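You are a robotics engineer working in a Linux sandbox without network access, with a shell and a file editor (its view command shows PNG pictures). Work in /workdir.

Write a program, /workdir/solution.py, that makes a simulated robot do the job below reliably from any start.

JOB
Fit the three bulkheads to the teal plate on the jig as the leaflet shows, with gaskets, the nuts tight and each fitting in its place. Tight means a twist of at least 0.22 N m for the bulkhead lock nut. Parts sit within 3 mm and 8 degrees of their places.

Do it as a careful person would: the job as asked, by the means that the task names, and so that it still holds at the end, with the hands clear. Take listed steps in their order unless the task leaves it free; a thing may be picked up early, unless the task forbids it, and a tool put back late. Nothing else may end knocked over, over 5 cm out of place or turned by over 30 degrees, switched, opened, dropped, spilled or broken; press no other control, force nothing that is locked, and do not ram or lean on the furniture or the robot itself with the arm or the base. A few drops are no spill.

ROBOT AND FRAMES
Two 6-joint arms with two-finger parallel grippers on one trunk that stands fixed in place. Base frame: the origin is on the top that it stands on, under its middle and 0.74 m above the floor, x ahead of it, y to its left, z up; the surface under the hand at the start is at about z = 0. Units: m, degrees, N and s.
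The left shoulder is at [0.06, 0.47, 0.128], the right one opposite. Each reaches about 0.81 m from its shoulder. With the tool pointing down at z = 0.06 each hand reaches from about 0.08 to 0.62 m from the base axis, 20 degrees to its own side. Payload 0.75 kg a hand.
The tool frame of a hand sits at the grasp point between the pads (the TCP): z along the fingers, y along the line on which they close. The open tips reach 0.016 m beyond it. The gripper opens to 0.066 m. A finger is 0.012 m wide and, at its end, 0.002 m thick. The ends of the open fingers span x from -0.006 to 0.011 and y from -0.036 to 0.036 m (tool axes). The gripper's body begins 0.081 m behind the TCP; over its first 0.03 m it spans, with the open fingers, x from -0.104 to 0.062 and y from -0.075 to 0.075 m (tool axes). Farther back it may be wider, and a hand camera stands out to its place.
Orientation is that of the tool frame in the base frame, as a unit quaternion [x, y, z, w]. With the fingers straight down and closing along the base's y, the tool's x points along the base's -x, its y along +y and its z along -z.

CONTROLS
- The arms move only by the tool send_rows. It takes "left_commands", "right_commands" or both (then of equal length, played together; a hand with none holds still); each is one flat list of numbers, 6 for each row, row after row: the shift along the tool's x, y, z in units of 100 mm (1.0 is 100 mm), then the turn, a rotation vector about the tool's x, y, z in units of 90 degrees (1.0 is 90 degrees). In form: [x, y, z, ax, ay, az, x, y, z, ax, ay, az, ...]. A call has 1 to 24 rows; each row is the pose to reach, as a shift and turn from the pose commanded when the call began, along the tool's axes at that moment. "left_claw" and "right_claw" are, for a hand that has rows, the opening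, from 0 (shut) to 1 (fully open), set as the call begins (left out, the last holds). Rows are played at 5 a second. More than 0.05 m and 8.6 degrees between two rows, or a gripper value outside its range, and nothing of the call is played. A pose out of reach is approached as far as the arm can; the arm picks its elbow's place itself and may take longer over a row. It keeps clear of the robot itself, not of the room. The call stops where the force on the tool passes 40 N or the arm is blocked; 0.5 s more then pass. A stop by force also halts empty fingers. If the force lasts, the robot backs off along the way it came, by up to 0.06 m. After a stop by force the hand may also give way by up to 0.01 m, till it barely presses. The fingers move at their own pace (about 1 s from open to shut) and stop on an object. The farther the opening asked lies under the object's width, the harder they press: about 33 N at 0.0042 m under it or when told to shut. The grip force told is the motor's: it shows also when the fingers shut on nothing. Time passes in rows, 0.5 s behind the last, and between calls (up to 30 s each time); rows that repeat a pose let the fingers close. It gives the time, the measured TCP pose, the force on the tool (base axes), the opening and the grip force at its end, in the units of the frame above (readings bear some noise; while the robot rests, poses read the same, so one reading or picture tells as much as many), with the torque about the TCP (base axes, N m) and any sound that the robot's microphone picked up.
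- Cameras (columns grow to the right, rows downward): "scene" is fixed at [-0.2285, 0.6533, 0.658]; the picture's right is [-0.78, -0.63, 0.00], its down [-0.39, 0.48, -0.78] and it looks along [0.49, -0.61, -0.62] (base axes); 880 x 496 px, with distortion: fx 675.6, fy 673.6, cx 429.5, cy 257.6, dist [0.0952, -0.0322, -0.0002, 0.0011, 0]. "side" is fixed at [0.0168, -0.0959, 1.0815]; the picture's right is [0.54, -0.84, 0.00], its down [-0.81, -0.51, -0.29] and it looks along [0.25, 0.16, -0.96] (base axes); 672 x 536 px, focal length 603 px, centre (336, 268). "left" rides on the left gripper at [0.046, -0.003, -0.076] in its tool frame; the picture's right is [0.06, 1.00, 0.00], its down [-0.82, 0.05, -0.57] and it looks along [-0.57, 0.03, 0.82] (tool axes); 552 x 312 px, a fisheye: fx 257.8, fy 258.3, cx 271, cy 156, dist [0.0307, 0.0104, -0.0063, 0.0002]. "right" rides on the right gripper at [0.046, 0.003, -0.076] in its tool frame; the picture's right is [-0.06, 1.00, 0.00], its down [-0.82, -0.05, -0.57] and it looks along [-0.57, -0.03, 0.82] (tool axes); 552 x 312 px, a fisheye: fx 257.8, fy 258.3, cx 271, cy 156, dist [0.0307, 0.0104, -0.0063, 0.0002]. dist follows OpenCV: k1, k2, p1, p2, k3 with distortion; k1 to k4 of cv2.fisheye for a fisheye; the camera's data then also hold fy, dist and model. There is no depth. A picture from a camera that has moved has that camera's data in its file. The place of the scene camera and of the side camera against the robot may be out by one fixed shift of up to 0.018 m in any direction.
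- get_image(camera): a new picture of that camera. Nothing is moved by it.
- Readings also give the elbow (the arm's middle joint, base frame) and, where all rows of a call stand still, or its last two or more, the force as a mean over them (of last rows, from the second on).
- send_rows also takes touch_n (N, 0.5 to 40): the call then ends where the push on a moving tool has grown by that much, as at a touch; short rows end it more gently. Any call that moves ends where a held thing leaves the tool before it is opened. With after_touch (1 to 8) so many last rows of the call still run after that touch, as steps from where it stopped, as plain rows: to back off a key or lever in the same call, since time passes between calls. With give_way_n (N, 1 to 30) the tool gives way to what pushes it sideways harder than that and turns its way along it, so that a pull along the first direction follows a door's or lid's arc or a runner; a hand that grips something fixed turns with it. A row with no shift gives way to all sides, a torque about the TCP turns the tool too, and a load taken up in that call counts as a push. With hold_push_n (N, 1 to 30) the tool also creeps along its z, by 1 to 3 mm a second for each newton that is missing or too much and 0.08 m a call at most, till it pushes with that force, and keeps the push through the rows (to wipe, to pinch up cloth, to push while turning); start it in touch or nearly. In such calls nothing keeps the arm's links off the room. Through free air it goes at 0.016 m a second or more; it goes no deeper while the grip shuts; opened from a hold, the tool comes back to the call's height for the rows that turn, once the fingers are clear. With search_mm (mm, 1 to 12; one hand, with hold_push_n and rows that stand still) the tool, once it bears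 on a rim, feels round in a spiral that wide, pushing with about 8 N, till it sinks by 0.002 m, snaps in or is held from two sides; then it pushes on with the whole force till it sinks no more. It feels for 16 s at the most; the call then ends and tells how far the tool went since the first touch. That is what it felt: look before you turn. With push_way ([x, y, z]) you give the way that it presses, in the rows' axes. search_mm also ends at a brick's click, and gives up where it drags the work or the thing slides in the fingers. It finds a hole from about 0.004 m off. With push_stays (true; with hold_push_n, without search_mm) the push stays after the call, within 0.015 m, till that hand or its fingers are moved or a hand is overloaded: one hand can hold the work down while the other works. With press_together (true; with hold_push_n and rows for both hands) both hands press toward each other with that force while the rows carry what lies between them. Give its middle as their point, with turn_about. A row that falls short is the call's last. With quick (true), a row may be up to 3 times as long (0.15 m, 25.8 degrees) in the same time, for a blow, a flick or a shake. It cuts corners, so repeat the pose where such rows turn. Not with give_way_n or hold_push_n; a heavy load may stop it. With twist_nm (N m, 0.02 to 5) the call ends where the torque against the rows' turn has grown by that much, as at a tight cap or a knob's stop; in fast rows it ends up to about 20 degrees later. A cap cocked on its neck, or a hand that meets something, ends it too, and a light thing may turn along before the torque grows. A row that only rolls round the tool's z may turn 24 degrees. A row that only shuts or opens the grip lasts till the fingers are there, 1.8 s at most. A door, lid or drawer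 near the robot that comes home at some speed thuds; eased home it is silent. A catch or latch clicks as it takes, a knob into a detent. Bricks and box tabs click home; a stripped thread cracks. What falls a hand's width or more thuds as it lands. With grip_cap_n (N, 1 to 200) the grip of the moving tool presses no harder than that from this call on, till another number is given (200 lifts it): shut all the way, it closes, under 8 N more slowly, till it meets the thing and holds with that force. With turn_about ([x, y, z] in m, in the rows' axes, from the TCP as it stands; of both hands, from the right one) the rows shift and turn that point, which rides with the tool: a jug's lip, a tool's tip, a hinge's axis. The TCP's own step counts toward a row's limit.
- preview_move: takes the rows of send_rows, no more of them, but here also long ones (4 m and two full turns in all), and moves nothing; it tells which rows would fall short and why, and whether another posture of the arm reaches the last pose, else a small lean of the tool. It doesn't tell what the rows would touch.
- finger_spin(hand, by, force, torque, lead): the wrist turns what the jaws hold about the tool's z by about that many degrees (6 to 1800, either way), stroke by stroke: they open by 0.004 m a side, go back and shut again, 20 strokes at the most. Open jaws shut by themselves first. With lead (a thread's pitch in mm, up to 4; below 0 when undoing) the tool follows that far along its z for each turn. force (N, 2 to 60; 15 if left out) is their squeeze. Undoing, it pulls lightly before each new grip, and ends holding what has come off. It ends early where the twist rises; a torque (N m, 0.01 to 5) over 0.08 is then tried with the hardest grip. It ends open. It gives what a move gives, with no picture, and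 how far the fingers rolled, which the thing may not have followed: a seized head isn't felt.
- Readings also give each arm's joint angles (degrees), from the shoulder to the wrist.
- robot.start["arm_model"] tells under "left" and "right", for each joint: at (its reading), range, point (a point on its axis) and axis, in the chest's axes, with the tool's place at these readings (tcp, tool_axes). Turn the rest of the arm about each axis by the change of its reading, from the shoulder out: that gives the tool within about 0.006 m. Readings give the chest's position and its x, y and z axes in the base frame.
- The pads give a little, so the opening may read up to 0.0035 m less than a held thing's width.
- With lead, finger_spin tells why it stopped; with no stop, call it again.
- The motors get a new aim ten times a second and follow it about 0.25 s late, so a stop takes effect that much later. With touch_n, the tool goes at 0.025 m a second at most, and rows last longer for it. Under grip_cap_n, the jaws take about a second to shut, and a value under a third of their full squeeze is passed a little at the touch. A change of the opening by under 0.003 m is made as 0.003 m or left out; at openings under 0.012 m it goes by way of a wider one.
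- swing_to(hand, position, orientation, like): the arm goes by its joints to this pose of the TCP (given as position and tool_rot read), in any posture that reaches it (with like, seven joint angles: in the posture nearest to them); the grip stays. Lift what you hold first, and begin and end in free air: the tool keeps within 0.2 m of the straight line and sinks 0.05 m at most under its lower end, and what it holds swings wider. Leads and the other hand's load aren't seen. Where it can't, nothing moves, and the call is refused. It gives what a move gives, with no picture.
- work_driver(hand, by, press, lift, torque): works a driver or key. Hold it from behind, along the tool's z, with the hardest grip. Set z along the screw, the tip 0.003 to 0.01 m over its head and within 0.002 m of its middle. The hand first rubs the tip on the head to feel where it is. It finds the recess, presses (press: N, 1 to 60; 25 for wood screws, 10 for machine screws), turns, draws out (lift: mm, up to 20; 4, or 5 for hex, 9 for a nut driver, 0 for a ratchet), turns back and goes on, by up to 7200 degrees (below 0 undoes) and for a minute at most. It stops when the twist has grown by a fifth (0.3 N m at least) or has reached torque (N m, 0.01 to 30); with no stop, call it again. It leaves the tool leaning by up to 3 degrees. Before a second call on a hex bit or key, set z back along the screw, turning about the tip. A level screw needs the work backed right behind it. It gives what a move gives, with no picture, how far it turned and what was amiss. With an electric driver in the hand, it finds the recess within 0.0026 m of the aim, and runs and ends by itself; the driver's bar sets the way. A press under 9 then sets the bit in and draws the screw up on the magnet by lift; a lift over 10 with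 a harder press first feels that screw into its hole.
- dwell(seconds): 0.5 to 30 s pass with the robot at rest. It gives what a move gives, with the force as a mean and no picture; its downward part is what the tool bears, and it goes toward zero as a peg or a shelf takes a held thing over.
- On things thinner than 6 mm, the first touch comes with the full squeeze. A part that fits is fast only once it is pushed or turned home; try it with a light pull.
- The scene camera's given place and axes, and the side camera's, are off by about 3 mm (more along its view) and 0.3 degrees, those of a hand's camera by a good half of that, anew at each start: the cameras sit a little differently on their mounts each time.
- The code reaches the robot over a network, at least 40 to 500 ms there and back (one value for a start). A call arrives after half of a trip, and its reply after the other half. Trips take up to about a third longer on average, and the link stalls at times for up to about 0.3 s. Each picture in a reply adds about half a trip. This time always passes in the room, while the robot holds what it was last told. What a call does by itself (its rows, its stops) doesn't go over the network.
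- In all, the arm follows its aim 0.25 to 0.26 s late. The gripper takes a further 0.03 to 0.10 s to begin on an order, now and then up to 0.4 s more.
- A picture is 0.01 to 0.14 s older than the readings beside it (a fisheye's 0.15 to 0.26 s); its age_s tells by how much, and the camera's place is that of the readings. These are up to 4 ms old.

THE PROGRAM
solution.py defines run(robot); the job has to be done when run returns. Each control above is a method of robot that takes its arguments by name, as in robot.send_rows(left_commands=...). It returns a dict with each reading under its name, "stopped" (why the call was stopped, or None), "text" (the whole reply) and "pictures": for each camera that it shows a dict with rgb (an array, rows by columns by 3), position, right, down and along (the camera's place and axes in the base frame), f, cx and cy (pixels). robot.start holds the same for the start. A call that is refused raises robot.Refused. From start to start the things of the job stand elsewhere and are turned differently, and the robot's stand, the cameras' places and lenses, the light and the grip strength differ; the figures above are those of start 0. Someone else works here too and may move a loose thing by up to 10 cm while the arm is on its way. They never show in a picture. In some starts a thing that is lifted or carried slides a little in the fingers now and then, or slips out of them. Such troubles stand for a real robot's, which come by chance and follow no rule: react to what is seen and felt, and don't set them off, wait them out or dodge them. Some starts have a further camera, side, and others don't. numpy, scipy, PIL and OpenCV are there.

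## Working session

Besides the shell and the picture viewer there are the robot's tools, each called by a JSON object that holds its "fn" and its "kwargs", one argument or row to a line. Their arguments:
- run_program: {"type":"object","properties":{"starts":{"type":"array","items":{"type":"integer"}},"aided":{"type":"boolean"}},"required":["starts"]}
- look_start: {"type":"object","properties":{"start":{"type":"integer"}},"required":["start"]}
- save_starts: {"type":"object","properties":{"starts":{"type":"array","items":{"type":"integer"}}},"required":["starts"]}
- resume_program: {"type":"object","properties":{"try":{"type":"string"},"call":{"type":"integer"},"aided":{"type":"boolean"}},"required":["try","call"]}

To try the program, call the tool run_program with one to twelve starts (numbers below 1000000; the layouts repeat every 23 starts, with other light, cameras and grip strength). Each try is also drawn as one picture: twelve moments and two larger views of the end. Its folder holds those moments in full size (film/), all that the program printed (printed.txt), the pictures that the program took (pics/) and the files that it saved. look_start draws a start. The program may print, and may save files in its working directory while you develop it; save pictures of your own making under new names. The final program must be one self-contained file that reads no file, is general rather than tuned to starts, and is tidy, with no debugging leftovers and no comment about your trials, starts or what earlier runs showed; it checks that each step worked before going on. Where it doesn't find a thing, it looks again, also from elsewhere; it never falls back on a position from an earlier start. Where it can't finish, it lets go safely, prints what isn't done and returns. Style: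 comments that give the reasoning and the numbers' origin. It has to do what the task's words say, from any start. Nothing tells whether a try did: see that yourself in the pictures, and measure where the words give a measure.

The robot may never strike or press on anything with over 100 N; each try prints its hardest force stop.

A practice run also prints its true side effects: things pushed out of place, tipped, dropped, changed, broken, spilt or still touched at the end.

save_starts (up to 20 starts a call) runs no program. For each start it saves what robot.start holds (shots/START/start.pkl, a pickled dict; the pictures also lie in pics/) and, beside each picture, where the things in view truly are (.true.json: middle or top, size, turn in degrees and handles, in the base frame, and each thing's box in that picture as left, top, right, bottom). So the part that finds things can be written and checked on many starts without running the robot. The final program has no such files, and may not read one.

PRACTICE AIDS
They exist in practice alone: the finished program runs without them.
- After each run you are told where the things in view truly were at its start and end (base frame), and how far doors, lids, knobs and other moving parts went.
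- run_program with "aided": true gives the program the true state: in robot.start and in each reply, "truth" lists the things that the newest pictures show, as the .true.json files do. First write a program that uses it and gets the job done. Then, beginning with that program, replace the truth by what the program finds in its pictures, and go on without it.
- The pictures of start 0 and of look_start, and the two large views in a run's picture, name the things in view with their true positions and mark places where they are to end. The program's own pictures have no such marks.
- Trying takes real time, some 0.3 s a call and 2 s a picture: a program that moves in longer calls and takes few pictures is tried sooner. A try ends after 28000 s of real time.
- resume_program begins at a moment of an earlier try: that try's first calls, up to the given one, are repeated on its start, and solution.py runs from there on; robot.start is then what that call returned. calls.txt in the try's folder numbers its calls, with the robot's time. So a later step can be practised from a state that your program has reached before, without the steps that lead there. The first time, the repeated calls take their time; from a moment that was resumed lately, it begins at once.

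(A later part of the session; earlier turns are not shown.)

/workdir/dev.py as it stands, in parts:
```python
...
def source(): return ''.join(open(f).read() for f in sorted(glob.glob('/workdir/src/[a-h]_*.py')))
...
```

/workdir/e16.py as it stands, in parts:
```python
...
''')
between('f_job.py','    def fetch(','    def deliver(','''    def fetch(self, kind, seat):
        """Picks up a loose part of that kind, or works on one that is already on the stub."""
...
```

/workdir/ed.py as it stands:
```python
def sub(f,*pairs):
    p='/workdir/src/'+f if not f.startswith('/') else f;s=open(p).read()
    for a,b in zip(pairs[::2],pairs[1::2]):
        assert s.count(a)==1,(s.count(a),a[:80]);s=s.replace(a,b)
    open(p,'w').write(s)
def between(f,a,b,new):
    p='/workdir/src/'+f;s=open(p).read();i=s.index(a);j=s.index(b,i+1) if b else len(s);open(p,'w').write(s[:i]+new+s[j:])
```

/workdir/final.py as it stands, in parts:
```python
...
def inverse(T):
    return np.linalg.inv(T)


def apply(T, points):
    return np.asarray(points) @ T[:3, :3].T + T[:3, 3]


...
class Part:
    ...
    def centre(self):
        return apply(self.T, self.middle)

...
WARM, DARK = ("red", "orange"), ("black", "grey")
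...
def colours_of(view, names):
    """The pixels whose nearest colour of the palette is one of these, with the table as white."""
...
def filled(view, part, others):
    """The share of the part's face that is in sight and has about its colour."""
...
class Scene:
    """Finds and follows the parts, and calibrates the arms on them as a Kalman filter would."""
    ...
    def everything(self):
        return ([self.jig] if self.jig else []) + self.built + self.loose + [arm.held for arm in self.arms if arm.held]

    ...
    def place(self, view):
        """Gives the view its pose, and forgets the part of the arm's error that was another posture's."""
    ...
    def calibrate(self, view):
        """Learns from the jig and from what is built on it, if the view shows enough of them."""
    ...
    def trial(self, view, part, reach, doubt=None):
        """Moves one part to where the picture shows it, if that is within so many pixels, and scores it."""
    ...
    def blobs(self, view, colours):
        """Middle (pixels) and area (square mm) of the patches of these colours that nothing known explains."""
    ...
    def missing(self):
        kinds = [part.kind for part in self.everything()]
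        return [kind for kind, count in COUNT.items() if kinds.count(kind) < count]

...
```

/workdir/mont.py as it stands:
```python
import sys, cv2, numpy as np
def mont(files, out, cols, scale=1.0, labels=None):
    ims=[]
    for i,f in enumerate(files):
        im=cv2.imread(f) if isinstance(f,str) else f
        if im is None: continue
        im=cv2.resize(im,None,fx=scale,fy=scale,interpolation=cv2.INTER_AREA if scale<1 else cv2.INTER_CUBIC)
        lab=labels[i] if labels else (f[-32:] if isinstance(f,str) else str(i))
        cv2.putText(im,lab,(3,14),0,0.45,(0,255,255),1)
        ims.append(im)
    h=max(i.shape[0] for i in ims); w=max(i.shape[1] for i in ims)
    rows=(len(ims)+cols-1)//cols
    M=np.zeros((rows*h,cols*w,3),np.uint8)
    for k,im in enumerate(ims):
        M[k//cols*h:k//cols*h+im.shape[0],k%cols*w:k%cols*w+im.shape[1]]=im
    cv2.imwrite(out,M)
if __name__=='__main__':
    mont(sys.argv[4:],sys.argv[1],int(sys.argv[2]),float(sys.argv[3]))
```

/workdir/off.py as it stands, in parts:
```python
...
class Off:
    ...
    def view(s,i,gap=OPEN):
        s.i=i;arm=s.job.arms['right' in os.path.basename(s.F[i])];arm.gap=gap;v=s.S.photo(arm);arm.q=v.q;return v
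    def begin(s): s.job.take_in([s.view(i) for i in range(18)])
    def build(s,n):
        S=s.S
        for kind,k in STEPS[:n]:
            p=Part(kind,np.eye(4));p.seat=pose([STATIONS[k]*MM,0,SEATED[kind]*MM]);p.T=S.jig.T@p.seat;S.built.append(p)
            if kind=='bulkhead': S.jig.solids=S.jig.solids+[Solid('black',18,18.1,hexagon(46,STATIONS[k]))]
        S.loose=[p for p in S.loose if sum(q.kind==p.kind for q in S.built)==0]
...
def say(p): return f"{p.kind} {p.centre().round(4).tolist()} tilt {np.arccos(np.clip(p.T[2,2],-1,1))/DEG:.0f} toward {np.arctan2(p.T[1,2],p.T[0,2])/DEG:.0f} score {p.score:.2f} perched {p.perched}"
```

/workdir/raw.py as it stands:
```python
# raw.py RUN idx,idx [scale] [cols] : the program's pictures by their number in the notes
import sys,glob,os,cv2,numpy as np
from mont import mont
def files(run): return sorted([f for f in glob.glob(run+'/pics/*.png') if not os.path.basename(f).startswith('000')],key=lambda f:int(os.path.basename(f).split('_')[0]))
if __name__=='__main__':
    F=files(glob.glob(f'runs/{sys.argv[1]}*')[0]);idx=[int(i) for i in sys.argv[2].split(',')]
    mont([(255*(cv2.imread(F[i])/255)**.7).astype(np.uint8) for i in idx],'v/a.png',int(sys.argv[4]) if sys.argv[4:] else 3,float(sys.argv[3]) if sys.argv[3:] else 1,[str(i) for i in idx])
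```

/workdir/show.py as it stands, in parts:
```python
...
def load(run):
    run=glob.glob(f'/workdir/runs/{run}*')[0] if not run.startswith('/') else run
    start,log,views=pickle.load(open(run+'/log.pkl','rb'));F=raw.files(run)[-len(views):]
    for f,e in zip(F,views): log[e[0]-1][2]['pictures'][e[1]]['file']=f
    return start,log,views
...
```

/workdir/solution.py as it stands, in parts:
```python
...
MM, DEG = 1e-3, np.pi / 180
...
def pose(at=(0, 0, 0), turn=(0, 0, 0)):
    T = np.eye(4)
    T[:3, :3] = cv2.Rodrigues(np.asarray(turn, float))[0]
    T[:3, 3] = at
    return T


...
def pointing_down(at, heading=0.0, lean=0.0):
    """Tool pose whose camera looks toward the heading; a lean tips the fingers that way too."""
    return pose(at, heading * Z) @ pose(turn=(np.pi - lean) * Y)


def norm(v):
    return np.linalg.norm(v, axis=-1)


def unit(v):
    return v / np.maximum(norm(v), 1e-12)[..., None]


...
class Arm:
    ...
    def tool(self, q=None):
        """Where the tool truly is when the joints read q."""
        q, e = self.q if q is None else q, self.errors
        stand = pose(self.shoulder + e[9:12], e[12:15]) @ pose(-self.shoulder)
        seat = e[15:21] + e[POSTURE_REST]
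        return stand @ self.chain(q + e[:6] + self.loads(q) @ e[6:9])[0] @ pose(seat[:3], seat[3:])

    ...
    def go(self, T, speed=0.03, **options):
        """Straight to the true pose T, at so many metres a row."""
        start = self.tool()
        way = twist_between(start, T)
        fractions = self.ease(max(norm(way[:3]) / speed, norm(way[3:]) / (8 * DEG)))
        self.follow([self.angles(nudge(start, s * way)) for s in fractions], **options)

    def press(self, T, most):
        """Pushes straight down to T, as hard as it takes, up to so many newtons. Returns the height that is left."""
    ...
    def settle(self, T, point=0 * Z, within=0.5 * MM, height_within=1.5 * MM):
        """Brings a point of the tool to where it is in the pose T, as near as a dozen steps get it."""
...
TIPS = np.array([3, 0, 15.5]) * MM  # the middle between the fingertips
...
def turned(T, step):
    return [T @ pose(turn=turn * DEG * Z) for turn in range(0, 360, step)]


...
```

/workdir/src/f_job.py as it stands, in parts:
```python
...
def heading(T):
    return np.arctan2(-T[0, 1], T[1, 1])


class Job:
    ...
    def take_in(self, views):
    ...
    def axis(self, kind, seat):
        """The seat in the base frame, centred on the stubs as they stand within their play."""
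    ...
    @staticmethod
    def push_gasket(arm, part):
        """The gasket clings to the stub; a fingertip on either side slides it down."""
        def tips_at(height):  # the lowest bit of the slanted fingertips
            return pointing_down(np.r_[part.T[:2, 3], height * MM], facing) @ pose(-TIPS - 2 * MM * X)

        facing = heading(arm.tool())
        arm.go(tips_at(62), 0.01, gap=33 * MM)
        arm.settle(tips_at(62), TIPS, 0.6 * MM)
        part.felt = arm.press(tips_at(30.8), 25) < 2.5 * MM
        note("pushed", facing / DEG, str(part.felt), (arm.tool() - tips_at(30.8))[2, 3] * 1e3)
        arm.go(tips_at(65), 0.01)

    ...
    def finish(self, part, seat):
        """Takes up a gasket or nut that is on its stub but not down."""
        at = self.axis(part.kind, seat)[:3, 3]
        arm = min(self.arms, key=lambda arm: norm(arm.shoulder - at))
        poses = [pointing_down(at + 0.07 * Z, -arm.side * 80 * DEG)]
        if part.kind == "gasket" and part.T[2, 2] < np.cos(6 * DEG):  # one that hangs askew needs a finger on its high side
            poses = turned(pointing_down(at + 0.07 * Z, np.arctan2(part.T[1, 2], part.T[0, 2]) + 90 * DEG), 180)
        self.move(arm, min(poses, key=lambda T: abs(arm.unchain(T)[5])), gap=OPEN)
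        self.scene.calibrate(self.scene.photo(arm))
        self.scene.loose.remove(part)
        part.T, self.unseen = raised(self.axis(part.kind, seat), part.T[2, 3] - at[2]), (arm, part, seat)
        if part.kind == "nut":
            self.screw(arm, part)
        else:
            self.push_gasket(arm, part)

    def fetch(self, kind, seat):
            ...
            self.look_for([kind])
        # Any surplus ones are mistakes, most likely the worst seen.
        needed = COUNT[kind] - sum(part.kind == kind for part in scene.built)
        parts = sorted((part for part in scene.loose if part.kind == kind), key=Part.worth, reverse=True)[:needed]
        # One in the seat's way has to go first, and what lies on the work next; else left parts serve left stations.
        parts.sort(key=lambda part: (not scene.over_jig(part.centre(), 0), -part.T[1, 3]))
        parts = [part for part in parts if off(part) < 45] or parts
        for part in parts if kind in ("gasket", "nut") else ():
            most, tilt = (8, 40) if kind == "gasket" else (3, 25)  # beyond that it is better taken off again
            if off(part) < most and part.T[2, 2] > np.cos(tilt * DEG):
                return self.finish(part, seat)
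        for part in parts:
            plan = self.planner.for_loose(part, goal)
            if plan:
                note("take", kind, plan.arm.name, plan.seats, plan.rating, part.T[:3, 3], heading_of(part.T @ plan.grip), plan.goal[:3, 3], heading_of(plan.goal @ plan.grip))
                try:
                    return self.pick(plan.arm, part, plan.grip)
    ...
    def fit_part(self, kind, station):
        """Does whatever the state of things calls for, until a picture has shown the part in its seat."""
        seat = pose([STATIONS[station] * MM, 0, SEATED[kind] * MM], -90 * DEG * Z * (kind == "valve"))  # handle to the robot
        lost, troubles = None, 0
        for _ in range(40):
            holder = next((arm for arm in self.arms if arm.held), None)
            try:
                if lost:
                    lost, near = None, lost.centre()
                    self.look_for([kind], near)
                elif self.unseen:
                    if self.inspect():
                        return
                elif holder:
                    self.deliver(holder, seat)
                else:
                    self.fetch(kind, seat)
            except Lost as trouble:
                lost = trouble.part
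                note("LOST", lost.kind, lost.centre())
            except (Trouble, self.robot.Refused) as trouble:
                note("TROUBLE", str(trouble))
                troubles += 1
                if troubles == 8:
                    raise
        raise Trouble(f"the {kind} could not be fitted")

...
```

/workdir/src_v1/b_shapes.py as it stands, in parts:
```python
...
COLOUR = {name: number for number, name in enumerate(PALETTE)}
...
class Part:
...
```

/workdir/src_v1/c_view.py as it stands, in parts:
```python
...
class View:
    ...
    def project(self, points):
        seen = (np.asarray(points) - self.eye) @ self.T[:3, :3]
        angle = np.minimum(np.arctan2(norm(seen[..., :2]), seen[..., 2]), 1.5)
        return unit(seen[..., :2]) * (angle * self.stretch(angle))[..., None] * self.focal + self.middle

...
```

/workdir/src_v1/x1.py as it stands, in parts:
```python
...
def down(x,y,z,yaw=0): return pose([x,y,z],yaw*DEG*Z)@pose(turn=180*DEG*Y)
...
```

```bash
cd /workdir && cat > e18.py <<'EOF'
from ed import *
sub('f_job.py','''    def push_gasket(arm, part):
        """The gasket clings to the stub; a fingertip on either side slides it down."""
        def tips_at(height):  # the lowest bit of the slanted fingertips
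            return pointing_down(np.r_[part.T[:2, 3], height * MM], facing) @ pose(-TIPS - 2 * MM * X)

        facing = heading(arm.tool())
        arm.go(tips_at(62), 0.01, gap=33 * MM)
        arm.settle(tips_at(62), TIPS, 0.6 * MM)
''','''    def push_gasket(arm, part, slope):
        """The gasket clings to the stub; a fingertip on either side slides it down. The slope points to its low side."""
        def tips_at(height, aside=0):  # the lowest bit of the slanted fingertips
            return pointing_down(np.r_[part.T[:2, 3] + aside * MM * unit(slope), height * MM], facing) @ pose(-TIPS - 2 * MM * X)

        facing, above = heading(arm.tool()), 62
        # From 27 degrees of tilt on, its high side is within the stub's rim, where that finger would miss it.
        # So the finger first rakes it outward and down, along the way that it takes as it swings level.
        if norm(slope) > np.sin(20 * DEG):
            arm.go(tips_at(72, 14), 0.01, gap=33 * MM)
            arm.go(tips_at(63, 14), 0.005)
            arm.settle(tips_at(63, 14), TIPS, 1 * MM, 1 * MM)
            above = 54.5
        arm.go(tips_at(above), 0.01 if above > 60 else 0.003, gap=33 * MM)
        arm.settle(tips_at(above), TIPS, 0.6 * MM)
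''',
'''        at = self.axis(part.kind, seat)[:3, 3]
        arm = min(self.arms, key=lambda arm: norm(arm.shoulder - at))
        poses = [pointing_down(at + 0.07 * Z, -arm.side * 80 * DEG)]
        if part.kind == "gasket" and part.T[2, 2] < np.cos(6 * DEG):  # one that hangs askew needs a finger on its high side
            poses = turned(pointing_down(at + 0.07 * Z, np.arctan2(part.T[1, 2], part.T[0, 2]) + 90 * DEG), 180)
''','''        at, slope = self.axis(part.kind, seat)[:3, 3], part.T[:2, 2]
        arm = min(self.arms, key=lambda arm: norm(arm.shoulder - at))
        poses = [pointing_down(at + 0.07 * Z, -arm.side * 80 * DEG)]
        if part.kind == "gasket" and norm(slope) > np.sin(6 * DEG):  # one that hangs askew needs a finger on its high side
            poses = turned(pointing_down(at + 0.07 * Z, np.arctan2(slope[1], slope[0]) + 90 * DEG), 180)
''',
'self.push_gasket(arm, part)','self.push_gasket(arm, part, slope)',
'(8, 40) if kind == "gasket"','(8, 50) if kind == "gasket"')
sub('f_job.py','''        facing, above = heading(arm.tool()), 62
''','''        facing = heading(arm.tool())
''','''            arm.go(tips_at(72, 14), 0.01, gap=33 * MM)
            arm.go(tips_at(63, 14), 0.005)
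            arm.settle(tips_at(63, 14), TIPS, 1 * MM, 1 * MM)
            above = 54.5
        arm.go(tips_at(above), 0.01 if above > 60 else 0.003, gap=33 * MM)
        arm.settle(tips_at(above), TIPS, 0.6 * MM)
''','''            stages = ((72, 14), 0.01), ((63, 14), 0.005), ((54.5, 0), 0.003)
        else:
            stages = (((62, 0), 0.01),)
        for at, speed in stages:
            arm.go(tips_at(*at), speed, gap=33 * MM)
            arm.settle(tips_at(*at), TIPS, 0.6 * MM)
''')
between('f_job.py','''        # From 27 degrees of tilt on''','''        part.felt = arm.press(tips_at(30.8)''','''        # From 27 degrees of tilt on, its high side is within the stub's rim, where that finger would miss it.
        # So the finger first rakes it outward and down, along the way that it takes as it swings level.
        stages = ((72, 14, 0.01), (63, 14, 0.005), (54.5, 0, 0.003)) if norm(slope) > np.sin(20 * DEG) else ((62, 0, 0.01),)
        for height, aside, speed in stages:
            arm.go(tips_at(height, aside), speed, gap=33 * MM)
            arm.settle(tips_at(height, aside), TIPS, 0.6 * MM)
''')
EOF
python e18.py && sed -n '/def push_gasket/,/def screw/p' src/f_job.py && sed -i 's/for _ in range(40):/for _ in range(DEV.get("rounds", 40)):/' src/f_job.py && python mko.py 040_start1016 5 x20 && sed -i 's/for _ in range(DEV.get("rounds", 40)):/for _ in range(40):/' src/f_job.py && echo 'DEV["rounds"]=11' >> solution.py; grep -n "range(40)" src/f_job.py
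```

```text
    def push_gasket(arm, part, slope):
        """The gasket clings to the stub; a fingertip on either side slides it down. The slope points to its low side."""
        def tips_at(height, aside=0):  # the lowest bit of the slanted fingertips
            return pointing_down(np.r_[part.T[:2, 3] + aside * MM * unit(slope), height * MM], facing) @ pose(-TIPS - 2 * MM * X)

        facing = heading(arm.tool())
        # From 27 degrees of tilt on, its high side is within the stub's rim, where that finger would miss it.
        # So the finger first rakes it outward and down, along the way that it takes as it swings level.
        stages = ((72, 14, 0.01), (63, 14, 0.005), (54.5, 0, 0.003)) if norm(slope) > np.sin(20 * DEG) else ((62, 0, 0.01),)
        for height, aside, speed in stages:
            arm.go(tips_at(height, aside), speed, gap=33 * MM)
            arm.settle(tips_at(height, aside), TIPS, 0.6 * MM)
        part.felt = arm.press(tips_at(30.8), 25) < 2.5 * MM
        note("pushed", facing / DEG, str(part.felt), (arm.tool() - tips_at(30.8))[2, 3] * 1e3)
        arm.go(tips_at(65), 0.01)

    def screw(self, arm, part):
['plate [0.2762, 0.1758, 0.0045] tilt 0 toward -136 score 0.61 perched False', 'pipe [0.4535, -0.3476, 0.0512] tilt 0 toward 81 score 0.98 perched False', 'barb [0.2098, -0.4097, 0.0378] tilt 1 toward 88 score 0.97 perched False', 'nut [0.3706, -0.3191, 0.0077] tilt 0 toward -170 score 0.99 perched False', 'nut [0.0783, -0.1933, 0.0077] tilt 0 toward 51 score 0.98 perched False', 'valve [0.0554, -0.2823, 0.0472] tilt 0 toward 95 score 0.82 perched False', 'nut [0.1785, -0.2887, 0.0076] tilt 0 toward 47 score 0.91 perched False']
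452:        for _ in range(40):
```

{"fn": "resume_program", "kwargs": {
  "try": "040_start1016",
  "call": 249
}}

```text
start 1016: the program ran to its end; ended at 988 s after 237 calls; force stops 1, the hardest at 42 N; side effects: none; picture: runs/044_start1016/film.png
truly, at the start (base frame, m): bulkhead plate middle [0.276, 0.177, 0.024], turned -89.0 degrees; small bulkhead middle [0.064, -0.1, 0.016], turned -75.0 degrees; bulkhead gasket middle [0.349, -0.007, 0.019], turned -83.0 degrees; small bulkhead middle [0.049, 0.281, 0.016], turned 172.0 degrees; bulkhead gasket middle [0.358, -0.076, 0.019], turned -83.0 degrees; small bulkhead middle [0.368, 0.081, 0.016], turned 155.0 degrees; bulkhead gasket middle [0.366, -0.146, 0.019], turned -83.0 degrees; drain valve middle [0.052, -0.283, 0.044], turned -127.0 degrees; overflow pipe middle [0.45, -0.355, 0.048], turned -61.0 degrees; return barb middle [0.206, -0.412, 0.037], turned -66.0 degrees; bulkhead lock nut middle [0.177, -0.292, 0.008], turned -51.0 degrees; bulkhead lock nut middle [0.076, -0.194, 0.008], turned 112.0 degrees; bulkhead lock nut middle [0.367, -0.324, 0.008], turned -148.0 degrees; gasket board middle [0.358, -0.076, 0.009], turned -83.0 degrees; fitting board middle [0.275, -0.38, 0.014], turned -90.0 degrees; plate rest middle [0.276, 0.177, 0.01], turned -89.0 degrees
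truly, at the end (base frame, m): bulkhead plate middle [0.276, 0.177, 0.024], turned -89.0 degrees; small bulkhead middle [0.209, -0.185, 0.034], turned -150.0 degrees; bulkhead gasket middle [0.208, -0.185, 0.028], turned -60.0 degrees; small bulkhead middle [0.208, -0.015, 0.034], turned -150.0 degrees; bulkhead gasket middle [0.208, -0.014, 0.028], turned -94.0 degrees; small bulkhead middle [0.208, -0.099, 0.034], turned 150.0 degrees; bulkhead gasket middle [0.208, -0.099, 0.028], turned -109.0 degrees; drain valve middle [0.052, -0.283, 0.044], turned -127.0 degrees; overflow pipe middle [0.45, -0.355, 0.048], turned -61.0 degrees; return barb middle [0.206, -0.412, 0.037], turned -66.0 degrees; bulkhead lock nut middle [0.177, -0.292, 0.008], turned -51.0 degrees; bulkhead lock nut middle [0.076, -0.194, 0.008], turned 112.0 degrees; bulkhead lock nut middle [0.367, -0.324, 0.008], turned -148.0 degrees; fitting board middle [0.275, -0.38, 0.014], turned -90.0 degrees; plate rest middle [0.276, 0.177, 0.01], turned -89.0 degrees
ALL DONE
```

```bash
cd /workdir; grep -v " jig score\|at seat" runs/044_start1016/notes.txt | cut -c1-170 | head -90
```

```text
#1 p-1 == gasket 2
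#46 p17 seen [] 8
#46 p17 shove [0.255 -0.034 0.017] right [0.226 -0.060 0.039] [0.262 0.003 0.039] h150/l0
#51 p17 TROUBLE found no gasket that can be taken
#93 p35 seen ['gasket', 'plate'] 6
#134 p53 seen ['gasket'] 7
#175 p71 seen ['valve'] 7
#175 p71 take gasket right True 1.76 [0.277 -0.020 0.000] h0/l0 [0.209 -0.184 0.026] h61/l0
#178 p72 closely ('gasket', np.float64(0.94)) [-1.3 1.0 0.1]
#180 p73 closely ('gasket', np.float64(0.94)) [0.130 0.332 0.040]
#183 p73 gripped gasket 7.00 20.30 [-0.295 -0.327 -0.153]
#185 p74 hold 0.47 1.17 [0.6 -0.2 -0.3 -0.2 -0.2 -0.0]
#188 p75 hold 0.69 0.94 [0.0 0.0 0.0 0.0 0.0 0.0]
#188 p75 line up [-0.8 2.5 -21.6 0.1 0.2 -0.0]
#191 p76 line up [-0.1 -0.4 0.1 0.1 -0.0 0.0]
#197 p77 placed gasket 0.75 [0.2 -0.3 23.3 -1.7 -3.1 0.0]
#199 p78 placed gasket 0.77 [1.2 -0.3 23.9 -1.9 -3.2 0.0]
#204 p79 press 0 [0.2 -0.1 25.4 -0.0 0.1 0.0] [-0.5 1.6 -2.9]
#205 p79 press 0 [0.1 0.7 20.9 0.1 -0.1 0.0] [-0.7 -0.4 -1.7]
#206 p79 press 0 [0.1 1.5 19.1 0.3 -0.1 0.1] [-0.2 0.4 2.1]
#207 p79 press 5 [0.1 0.7 14.4 0.1 0.0 -0.1] [1.8 4.9 3.8]
#208 p79 press 5 [-0.5 -0.4 9.4 -0.1 0.0 0.2] [-3.7 -4.3 -1.2]
#209 p79 press 5 [-0.1 0.3 6.2 -0.1 0.1 -0.1] [0.8 2.0 1.5]
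#210 p79 press 5 [-0.2 0.2 4.2 -0.0 -0.0 0.1] [0.3 0.3 4.8]
#211 p79 press 5 [-0.2 0.3 2.9 -0.1 -0.1 0.1] [-2.0 -3.8 7.5]
#212 p79 press 10 [-0.2 0.3 2.9 0.2 -0.1 0.1] [2.0 3.4 17.8]
#213 p79 press 15 [-0.2 0.3 3.0 0.3 -0.0 0.1] [0.8 1.3 22.6]
#214 p79 STOP send_rows stopped in row 5 (right hand): the force on the tool passed its limit at 42 N (the readings are from after the stop); the commanded pose is now th
#214 p79 pushed 79.97 False 2.90
#218 p80 placed gasket 0.74 [0.2 0.8 3.2 -1.3 0.3 -0.1]
#220 p81 placed gasket 0.85 [0.6 0.3 2.1 -0.8 0.1 -0.0]
#225 p82 press 0 [-0.1 0.6 25.1 -0.1 0.1 0.1] [-1.3 -1.9 -3.1]
#226 p82 press 0 [-0.2 0.5 20.1 -0.0 0.2 -0.2] [-0.2 0.7 -3.2]
#227 p82 press 0 [-0.1 1.0 14.9 -0.0 0.1 0.1] [-0.9 0.0 -0.8]
#228 p82 press 0 [-0.1 1.0 9.7 -0.2 0.1 0.0] [3.2 6.2 0.7]
#229 p82 press 0 [-0.5 0.4 4.3 -0.1 0.1 -0.0] [-1.1 -1.9 -3.0]
#230 p82 press 0 [0.2 0.9 2.8 0.2 -0.1 0.2] [0.8 1.0 6.4]
#231 p82 press 5 [0.1 0.2 -0.4 -0.3 0.1 0.1] [1.8 4.6 7.8]
#232 p82 pushed 80.17 True -0.20
#235 p83 placed gasket 0.70 [0.1 -0.2 1.0 0.3 0.2 -0.0]
```

```bash
cd /workdir && wc -l runs/043_start1016/calls.txt runs/044_start1016/calls.txt; sed -n 325,335p runs/043_start1016/calls.txt; ls runs/043_start1016 runs/044_start1016; cat replay.py | head -40; cat > t55.py <<'EOF'
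from dev import *
import raw
exec(source())
run='/workdir/runs/044_start1016';F=raw.files(run)
log=pickle.load(open(run+'/log.pkl','rb'));n=len(log[2]);F=F[-n:]
ims=[];lab=[]
for i in range(18,72):
    T=log[2][i][4][0];p=apply(inverse(T),[0.277,-0.02,0.002])
    ang=np.arctan2(np.hypot(*p[:2]),p[2]);u=271+258*ang*p[0]/np.hypot(*p[:2]);v=156+258*ang*p[1]/np.hypot(*p[:2])
    if 15<u<537 and 15<v<297:
        im=cv2.imread(F[i]);cv2.circle(im,(int(u),int(v)),36,(0,255,0),1);ims.append(im);lab.append(f"{i} d{norm(p):.2f}")
print(lab)
mont([cv2.resize(i,None,fx=.7,fy=.7,interpolation=cv2.INTER_AREA) for i in ims],'v/a.png',4,1,lab)
EOF
python t55.py
```

```text
  779 runs/043_start1016/calls.txt
  486 runs/044_start1016/calls.txt
 1265 total
325 596.8 s send_rows
326 599.0 s send_rows
327 599.2 s get_image
328 601.5 s send_rows
329 604.7 s send_rows
330 607.6 s send_rows
331 607.7 s get_image
332 613.0 s send_rows
333 613.2 s get_image
334 615.1 s send_rows
335 617.0 s send_rows
runs/043_start1016:
calls.txt
ck1.pkl
ck530.pkl
film
film.png
log.pkl
notes.txt
pics
printed.txt
solution.py

runs/044_start1016:
calls.txt
ck1.pkl
ck237.pkl
film
film.png
log.pkl
notes.txt
pics
printed.txt
solution.py
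# replay.py RUN xN : runs the present code against the recorded replies as long as the calls agree in kind
from dev import *
import os
run=glob.glob(f'/workdir/runs/{sys.argv[1]}*')[0];start,log,_=pickle.load(open(run+'/log.pkl','rb'))
code=source()+open('/workdir/src/x_dev.py').read()+open(f'/workdir/src/{sys.argv[2]}.py').read()
os.makedirs('/tmp/rp',exist_ok=True);os.chdir('/tmp/rp');open('sol.py','w').write(code);exec(compile(code,'/tmp/rp/sol.py','exec'))
class Refused(Exception): pass
class Fake:
    def __init__(s): s.start=start;s.i=0;s.Refused=Refused
    def __getattr__(s,name):
        def call(**k):
            if s.i>=len(log) or log[s.i][0]!=name: raise SystemExit(f'diverged at {s.i}')
            s.i+=1;r=log[s.i-1][2]
            if isinstance(r,str): raise Refused(r)
            return r
        return call
try: run(Fake())
except SystemExit as e: print(e);dump(types.SimpleNamespace(start=start))
['18 d0.44', '20 d0.50', '22 d0.41', '23 d0.46', '24 d0.52', '25 d0.46', '26 d0.64', '28 d0.47', '31 d0.39', '32 d0.43', '33 d0.49', '34 d0.43', '35 d0.61', '37 d0.43', '38 d0.52', '41 d0.41', '42 d0.40', '43 d0.50', '44 d0.64', '45 d0.41', '46 d0.41', '50 d0.51', '51 d0.38', '52 d0.47', '53 d0.61', '54 d0.39', '55 d0.42', '56 d0.53', '57 d0.45', '58 d0.71', '59 d0.52', '62 d0.51', '63 d0.51', '65 d0.49', '66 d0.40', '67 d0.39', '68 d0.50', '69 d0.43', '70 d0.67']
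```

View /workdir/v/a.png

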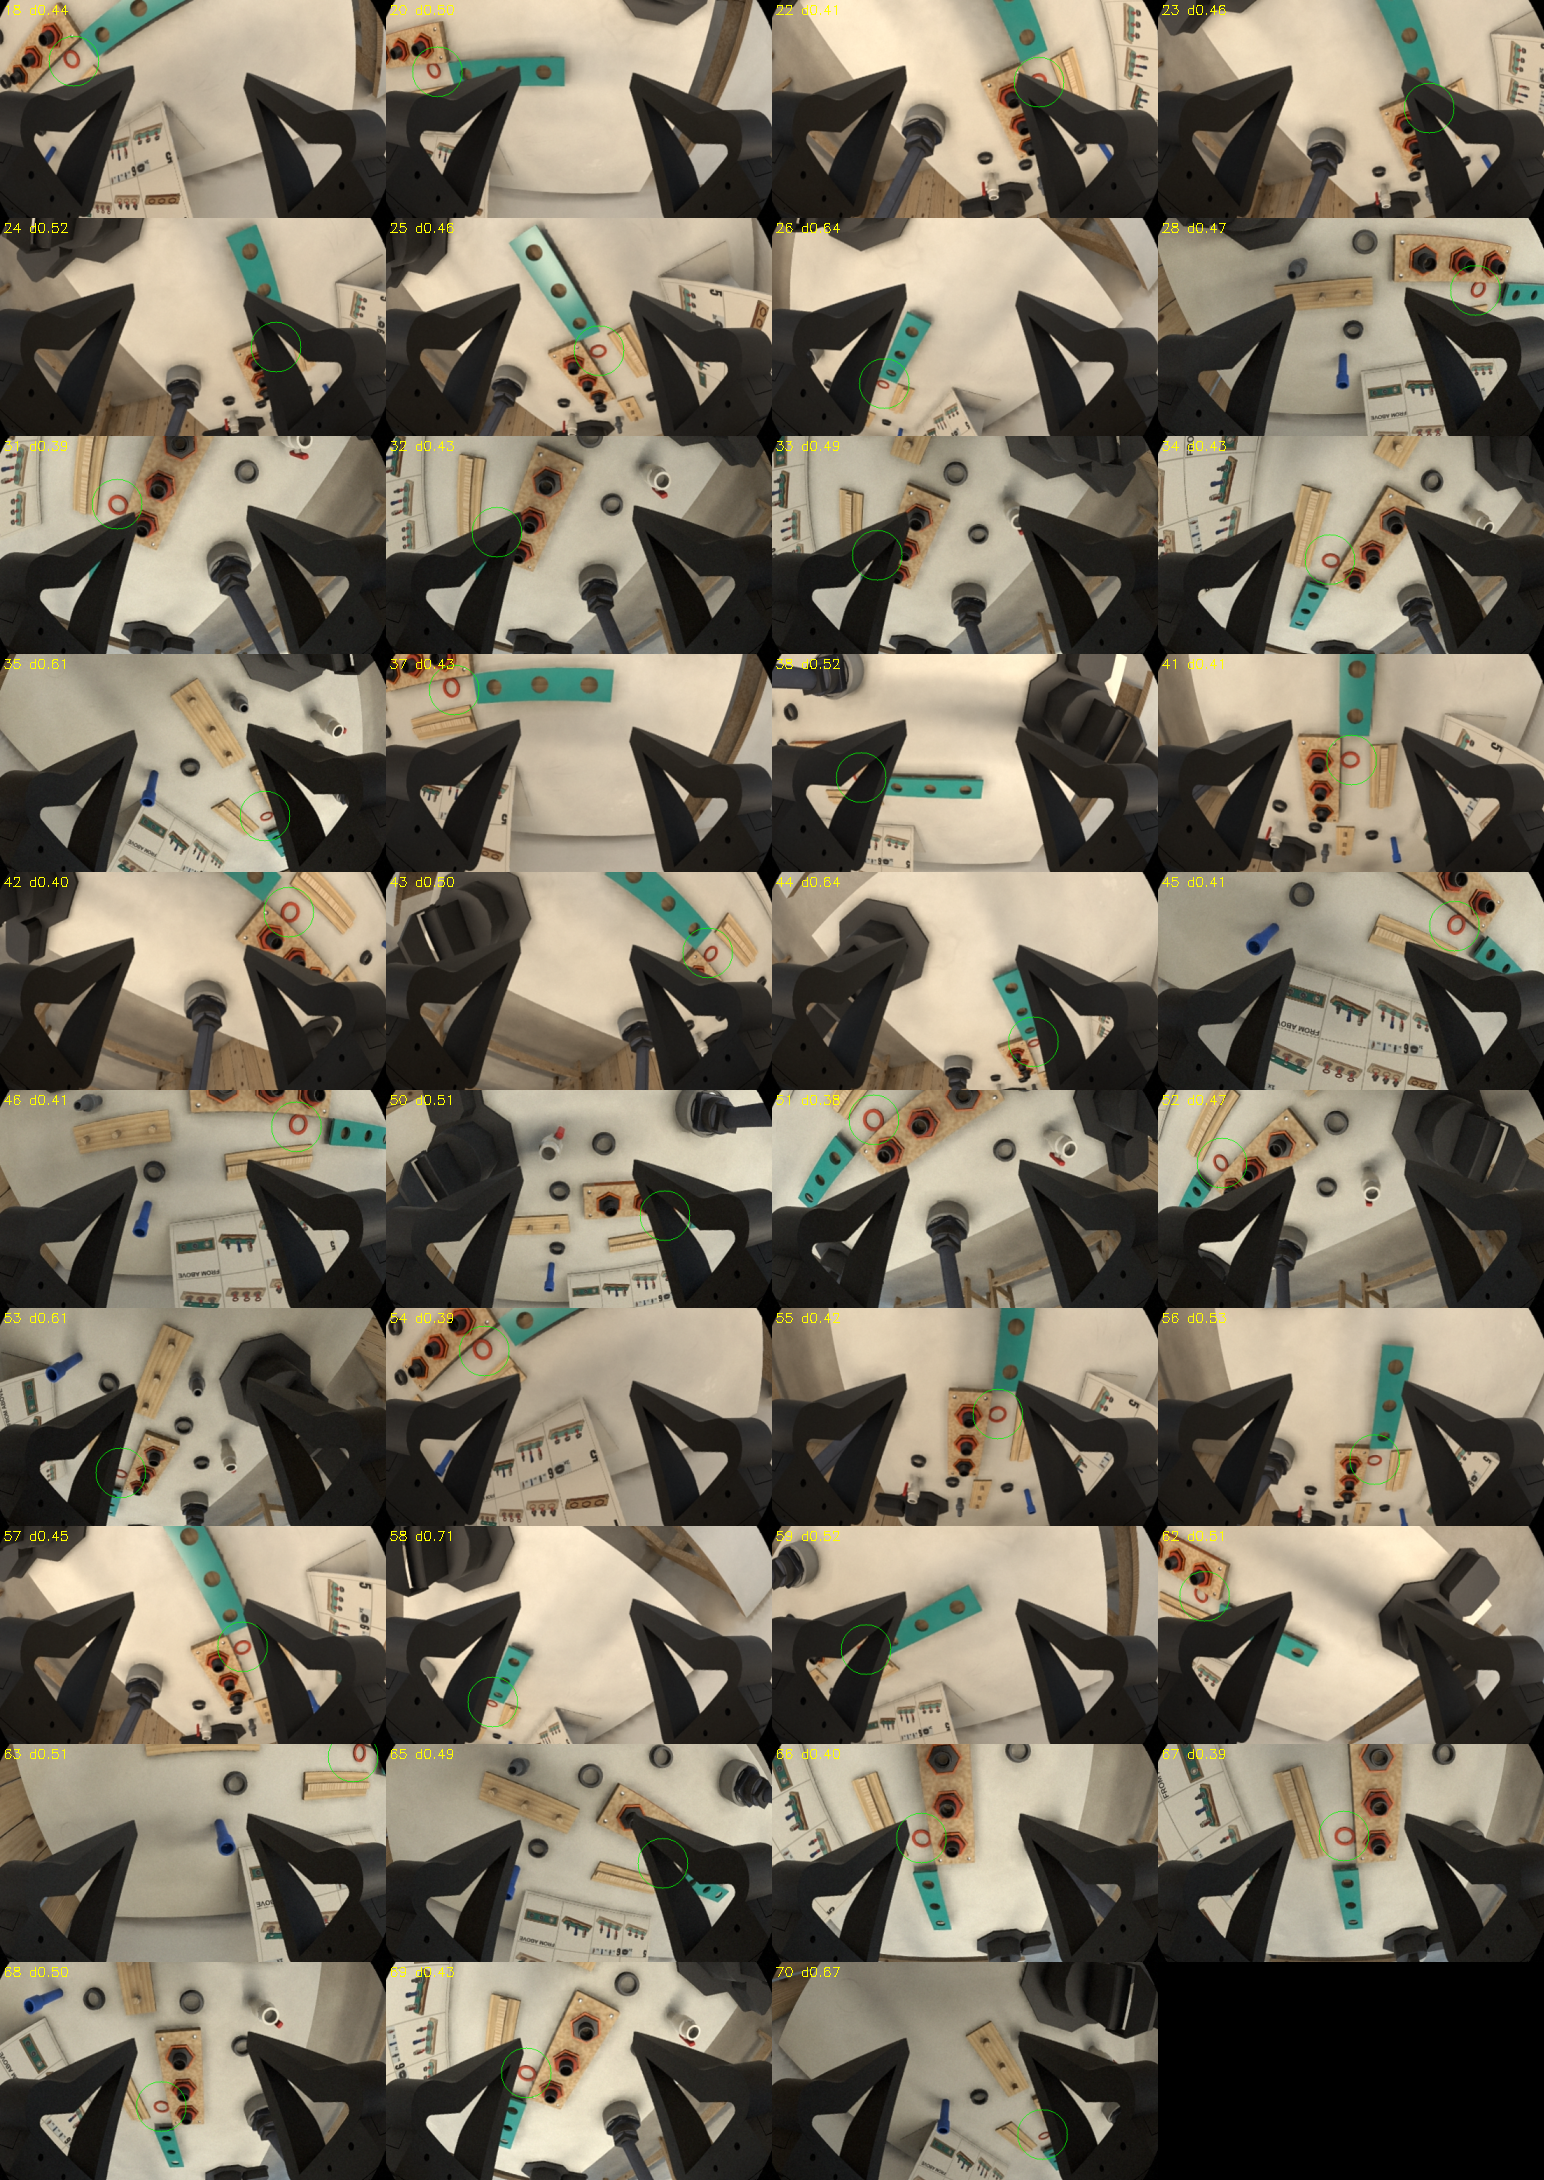

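```bash
cd /workdir && cat > t56.py <<'EOF'
from off import *
o=Off('040_start1016');o.begin();S,P=o.S,o.P;loose=list(S.loose);o.build(5);S.loose=[p for p in loose if p.kind not in('gasket','bulkhead')]
run='/workdir/runs/044_start1016';n=len(pickle.load(open(run+'/log.pkl','rb'))[2]);o.F=raw.files(run)[-n:]
_add=Scene.add;_conf=Scene.confirm
def add(self,part):
    if part.kind in W: print('  add',say(part),'d',round(part.distance,2))
    _add(self,part)
Scene.add=add
_rec=Scene.recognise
def rec(self,view,part):
    r=_rec(self,view,part)
    if part.kind in W: print('     rec',[f"{(f.centre()*1e3).round().tolist()} {f.score:.2f}" for f in r],end='')
    return r
Scene.recognise=rec
W=sys.argv[1].split(',')
for a in (18,36,54):
    print('SWEEP',a);o.job.take_in([o.view(i) for i in range(a,a+18)]);print('\nmissing',S.missing(),[say(p) for p in S.loose if p.kind in W])
    S.loose=[p for p in S.loose if p.kind!='gasket']
EOF
time python t56.py gasket | cut -c1-420; sed -n '/def best_shift/,/^    def \|^def /p;/^def fit/,$p' src/c_view.py
```

```text
SWEEP 18

missing ['gasket', 'plate'] []
SWEEP 36

missing ['gasket'] []
SWEEP 54
  add gasket [0.2751, -0.0208, 0.002] tilt 0 toward -82 score 0.92 perched False d 0.4
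     rec ['[275.0, -21.0, 2.0] 0.92']     rec ['[276.0, -20.0, 2.0] 0.98']     rec []     rec ['[277.0, -20.0, 2.0] 0.97']     rec ['[276.0, -20.0, 2.0] 0.93']     rec []     rec []  add gasket [0.277, -0.0201, 0.002] tilt 0 toward -121 score 0.97 perched False d 0.4
     rec ['[275.0, -21.0, 2.0] 0.93']     rec ['[276.0, -20.0, 2.0] 0.99']     rec []     rec ['[277.0, -20.0, 2.0] 0.97']     rec ['[276.0, -20.0, 2.0] 0.93']     rec []     rec []  add gasket [0.277, -0.0201, 0.002] tilt 0 toward -123 score 0.97 perched False d 0.4

missing ['valve'] ['gasket [0.277, -0.0201, 0.002] tilt 0 toward -123 score 0.97 perched False']
    def best_shift(self, edges, reach):
        """The shift in the picture that lays the edges best on colour steps, and how well (0 to 1)."""
        edges = edges[::len(edges) // 120 + 1]
        steps = np.arange(-reach, reach + 1, 1.5)
        shifts = np.stack(np.meshgrid(steps, steps), -1).reshape(-1, 2)
        out, inn = (sample(self.logs, (edges["pixel"] + side * edges["normal"])[:, None] + shifts) for side in (1.7, -1.7))
        strength = ((out - inn) * step_weights(edges)[:, None]).sum(2)
        strength[faint(edges)] = abs(strength[faint(edges)])
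        scores = np.clip(strength / 0.6, -0.3, 1).mean(0)
        return shifts[scores.argmax()], scores.max()

    def match(self, edges, reach):
def fit(view, parts, others, doubt, reaches, shifts=None):
    """Lays the parts' outlines on the picture's edges by robust least squares.

    The unknowns are a twist of the camera, a twist of each part, and by how many pixels each
    outline looks too wide. doubt is the covariance of the twists. The parts and the view are
    moved; the twists are returned with their new covariance. Each part's score becomes the
    share of its outline that is borne out."""
    camera, starts, count = view.T, [part.T for part in parts], len(doubt)
    prior = block_diag(np.linalg.inv(doubt), np.eye(len(parts)) / 0.2 ** 2)
    unknown = np.zeros(len(prior))
    for reach in reaches:
        outlines = [view.outline(part, others) for part in parts]
        for edges, shift in zip(outlines, shifts or []):
            edges["pixel"] += shift
        matches = [view.match(edges, reach) for edges in outlines]
        for round_ in range(3):
            normal, gradient = prior.copy(), prior @ unknown
            for k, (part, found) in enumerate(zip(parts, matches)):
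                points = apply(part.T, found["own"])
                misfit, slope = view.misfit(points, found)
                misfit += unknown[count + k]
                J = np.zeros((len(found), len(unknown)))
                J[:, :6] = -np.c_[slope, np.cross(points - view.eye, slope)]
                J[:, 6 * k + 6:6 * k + 12] = np.c_[slope, np.cross(points - part.T[:3, 3], slope)]
                J[:, count + k] = 1
                # Neighbouring points err alike, so an outline counts as 60 points of half a pixel at most.
                weight = min(1, 60 / max(len(found), 1)) / 0.5 ** 2 / np.where(faint(found), 4, 1)
                if round_ or not shifts:
                    weight = weight / (1 + (3 * misfit / reach) ** 2)
                normal += J.T @ (J * weight[:, None])
                gradient += J.T @ (weight * misfit)
                part.score = agreement(misfit, outlines[k])
            unknown -= np.linalg.solve(normal, gradient)
            view.T = nudge(camera, unknown[:6])
            for k, part in enumerate(parts):
                part.T = nudge(starts[k], unknown[6 * k + 6:6 * k + 12])
        shifts = None
    return unknown[:count], np.linalg.inv(normal)[:count, :count]
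real	0m52.180s
user	0m50.269s
sys	0m0.713s
```

```bash
cd /workdir && cat > t57.py <<'EOF'
from off import *
o=Off('040_start1016');o.begin();S,P=o.S,o.P;loose=list(S.loose);o.build(5);S.loose=[p for p in loose if p.kind not in('gasket','bulkhead')]
run='/workdir/runs/044_start1016';n=len(pickle.load(open(run+'/log.pkl','rb'))[2]);o.F=raw.files(run)[-n:]
ims=[];lab=[]
for i in (18,25,28,31,34,37,41,42,45,46,51,52,54,55,57,66,67,69):
    v=o.view(i);S.calibrate(v);S.place(v);g=Part('gasket',pose([.277,-.020,0]));px=v.project(g.centre()[None])[0]
    b=[(m,a) for m,a in S.blobs(v,WARM) if norm(m-px)<25]
    s=S.trial(v,g,6);print(i,[int(a) for m,a in b],'score',round(s,2),'filled',round(filled(v,g,S.everything()),2))
    colours_of(v,WARM);u,w=px.round().astype(int);c=np.pad(v.colours,30,constant_values=-1)[w:w+60,u:u+60]
    pal=np.zeros((40,3),np.uint8);pal[COLOUR['red']]=(0,0,255);pal[COLOUR['orange']]=(0,160,255);pal[COLOUR['wood']]=(90,140,170);pal[COLOUR['table']]=(200,200,200);pal[COLOUR['white']]=255;pal[COLOUR['shade']]=110
    im=np.pad(cv2.imread(o.F[i]),((30,30),(30,30),(0,0)))[w:w+60,u:u+60]
    ims.append(cv2.resize(np.hstack([im,pal[c]]),None,fx=2,fy=2,interpolation=cv2.INTER_NEAREST));lab.append(str(i))
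mont(ims,'v/a.png',6,1,lab)
EOF
python t57.py; grep -n -B2 -A12 "^PALETTE\|^LOG_COLOUR\|^COLOUR" src/b_shapes.py | head -50; sed -n '/^class View/,/def project/p' src/c_view.py
```

```text
18 [491] score 0.92 filled 0.56
25 [328] score 0.98 filled 0.43
28 [285] score 0.99 filled 0.33
31 [395] score 0.98 filled 0.55
34 [312] score 0.95 filled 0.39
37 [557] score 0.97 filled 0.59
41 [427] score 0.96 filled 0.55
42 [530] score 0.95 filled 0.6
45 [487] score 0.95 filled 0.54
46 [465] score 0.98 filled 0.52
51 [536] score 0.97 filled 0.61
52 [371] score 0.97 filled 0.44
54 [605] score 0.91 filled 0.66
55 [394] score 0.98 filled 0.51
57 [370] score 0.96 filled 0.5
66 [406] score 0.97 filled 0.51
67 [426] score 0.93 filled 0.54
69 [284] score 0.94 filled 0.44
4-
5-# Typical colours, for a table of (185, 183, 175). "shade" is the inside of the valve or of a nut.
6:PALETTE = dict(table=(185, 183, 175), wood=(175, 140, 100), orange=(190, 95, 35), red=(175, 60, 40),
7-               teal=(55, 140, 132), black=(42, 42, 44), grey=(80, 82, 88), blue=(35, 65, 135),
8-               white=(215, 213, 208), shade=(110, 108, 104), bore=(36, 38, 44))
9:COLOUR = {name: number for number, name in enumerate(PALETTE)}
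10:LOG_COLOUR = np.log(np.array(list(PALETTE.values())) + 8.0)
11-MURKY = np.isin(list(PALETTE), ("black", "grey", "shade"))  # gloss and shadow make these alike
12-FAR = 9.0  # the depth of a ray that hits nothing
13-
14-
15-class Circle:
16-    def __init__(self, diameter, x=0):
17-        self.radius, self.centre = diameter / 2 * MM, np.array([x * MM, 0])
18-
19-    def span(self, eye, rays):
20-        """The depths at which rays enter and leave the outline, seen along z."""
21-        off = eye[:2] - self.centre
22-        a, b = np.maximum((rays[:, :2] ** 2).sum(1), 1e-12), rays[:, :2] @ off
class View:
    """A picture of a hand's fisheye camera. T is the camera's pose, q the arm's reading."""

    def __init__(self, picture, arm, q, mount):
        self.arm, self.q, self.gap, self.T, self.colours = arm, q, arm.gap, mount, None
        self.focal = np.array([picture["f"], picture["fy"]])
        self.middle, self.bend = np.array([picture["cx"], picture["cy"]]), picture["dist"]
        # Blur mixes light, not pixel values, so edges lie true only in linear light.
        self.light = cv2.GaussianBlur((picture["rgb"].astype(np.float32) / 255) ** 2.2, (0, 0), 0.6)
        self.logs = np.log(255 * self.light ** (1 / 2.2) + 8)
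        rows, columns = np.indices(self.light.shape[:2])
        free = (np.hypot(columns - self.middle[0], rows - self.middle[1]) < 1.09 * self.focal[0]).astype(np.uint8)
        for corners in self.fingers(np.vstack([FINGER[1:], KNUCKLE])):
            border = np.linspace(corners, np.roll(corners, -1, 0), 8, axis=1).reshape(-1, 3)
            cv2.fillPoly(free, [self.project(border).round().astype(np.int32)], 0)
        self.free = cv2.erode(free, np.ones((7, 7), np.uint8), borderValue=0) > 0

    def fingers(self, points):
        return [(points + self.gap / 2 * Y) * [1, side, 1] for side in (1, -1)]

    @property
    def eye(self):
        return self.T[:3, 3]

    def stretch(self, angle):
        return 1 + np.polyval([*self.bend[::-1], 0], angle * angle)

    def project(self, points):
```

View /workdir/v/a.png

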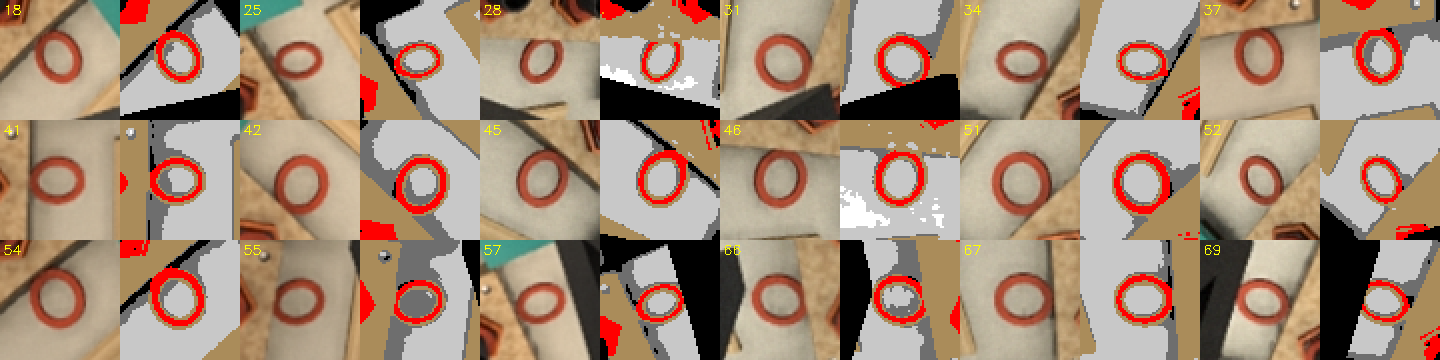

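{"fn": "save_starts", "kwargs": {
  "starts": [1000,1001,1002,1003,1004,1005,1006,1007,1008,1009,1010,1011,1012,1013,1015,1017,1019,1022]
}}

```text
shots/1000: start.pkl, pics/000_scene.true.json, pics/000_right.true.json, pics/000_left.true.json, pics/000_side.true.json
shots/1001: start.pkl, pics/000_scene.true.json, pics/000_right.true.json, pics/000_left.true.json, pics/000_side.true.json
shots/1002: start.pkl, pics/000_scene.true.json, pics/000_right.true.json, pics/000_left.true.json, pics/000_side.true.json
shots/1003: start.pkl, pics/000_scene.true.json, pics/000_right.true.json, pics/000_left.true.json, pics/000_side.true.json
shots/1004: start.pkl, pics/000_scene.true.json, pics/000_right.true.json, pics/000_left.true.json, pics/000_side.true.json
shots/1005: start.pkl, pics/000_scene.true.json, pics/000_right.true.json, pics/000_left.true.json, pics/000_side.true.json
shots/1006: start.pkl, pics/000_scene.true.json, pics/000_right.true.json, pics/000_left.true.json, pics/000_side.true.json
shots/1007: start.pkl, pics/000_scene.true.json, pics/000_right.true.json, pics/000_left.true.json, pics/000_side.true.json
shots/1008: start.pkl, pics/000_scene.true.json, pics/000_right.true.json, pics/000_left.true.json, pics/000_side.true.json
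shots/1009: start.pkl, pics/000_scene.true.json, pics/000_right.true.json, pics/000_left.true.json, pics/000_side.true.json
shots/1010: start.pkl, pics/000_scene.true.json, pics/000_right.true.json, pics/000_left.true.json, pics/000_side.true.json
shots/1011: start.pkl, pics/000_scene.true.json, pics/000_right.true.json, pics/000_left.true.json, pics/000_side.true.json
shots/1012: start.pkl, pics/000_scene.true.json, pics/000_right.true.json, pics/000_left.true.json, pics/000_side.true.json
shots/1013: start.pkl, pics/000_scene.true.json, pics/000_right.true.json, pics/000_left.true.json, pics/000_side.true.json
shots/1015: start.pkl, pics/000_scene.true.json, pics/000_right.true.json, pics/000_left.true.json, pics/000_side.true.json
shots/1017: start.pkl, pics/000_scene.true.json, pics/000_right.true.json, pics/000_left.true.json, pics/000_side.true.json
shots/1019: start.pkl, pics/000_scene.true.json, pics/000_right.true.json, pics/000_left.true.json, pics/000_side.true.json
shots/1022: start.pkl, pics/000_scene.true.json, pics/000_right.true.json, pics/000_left.true.json, pics/000_side.true.json
```

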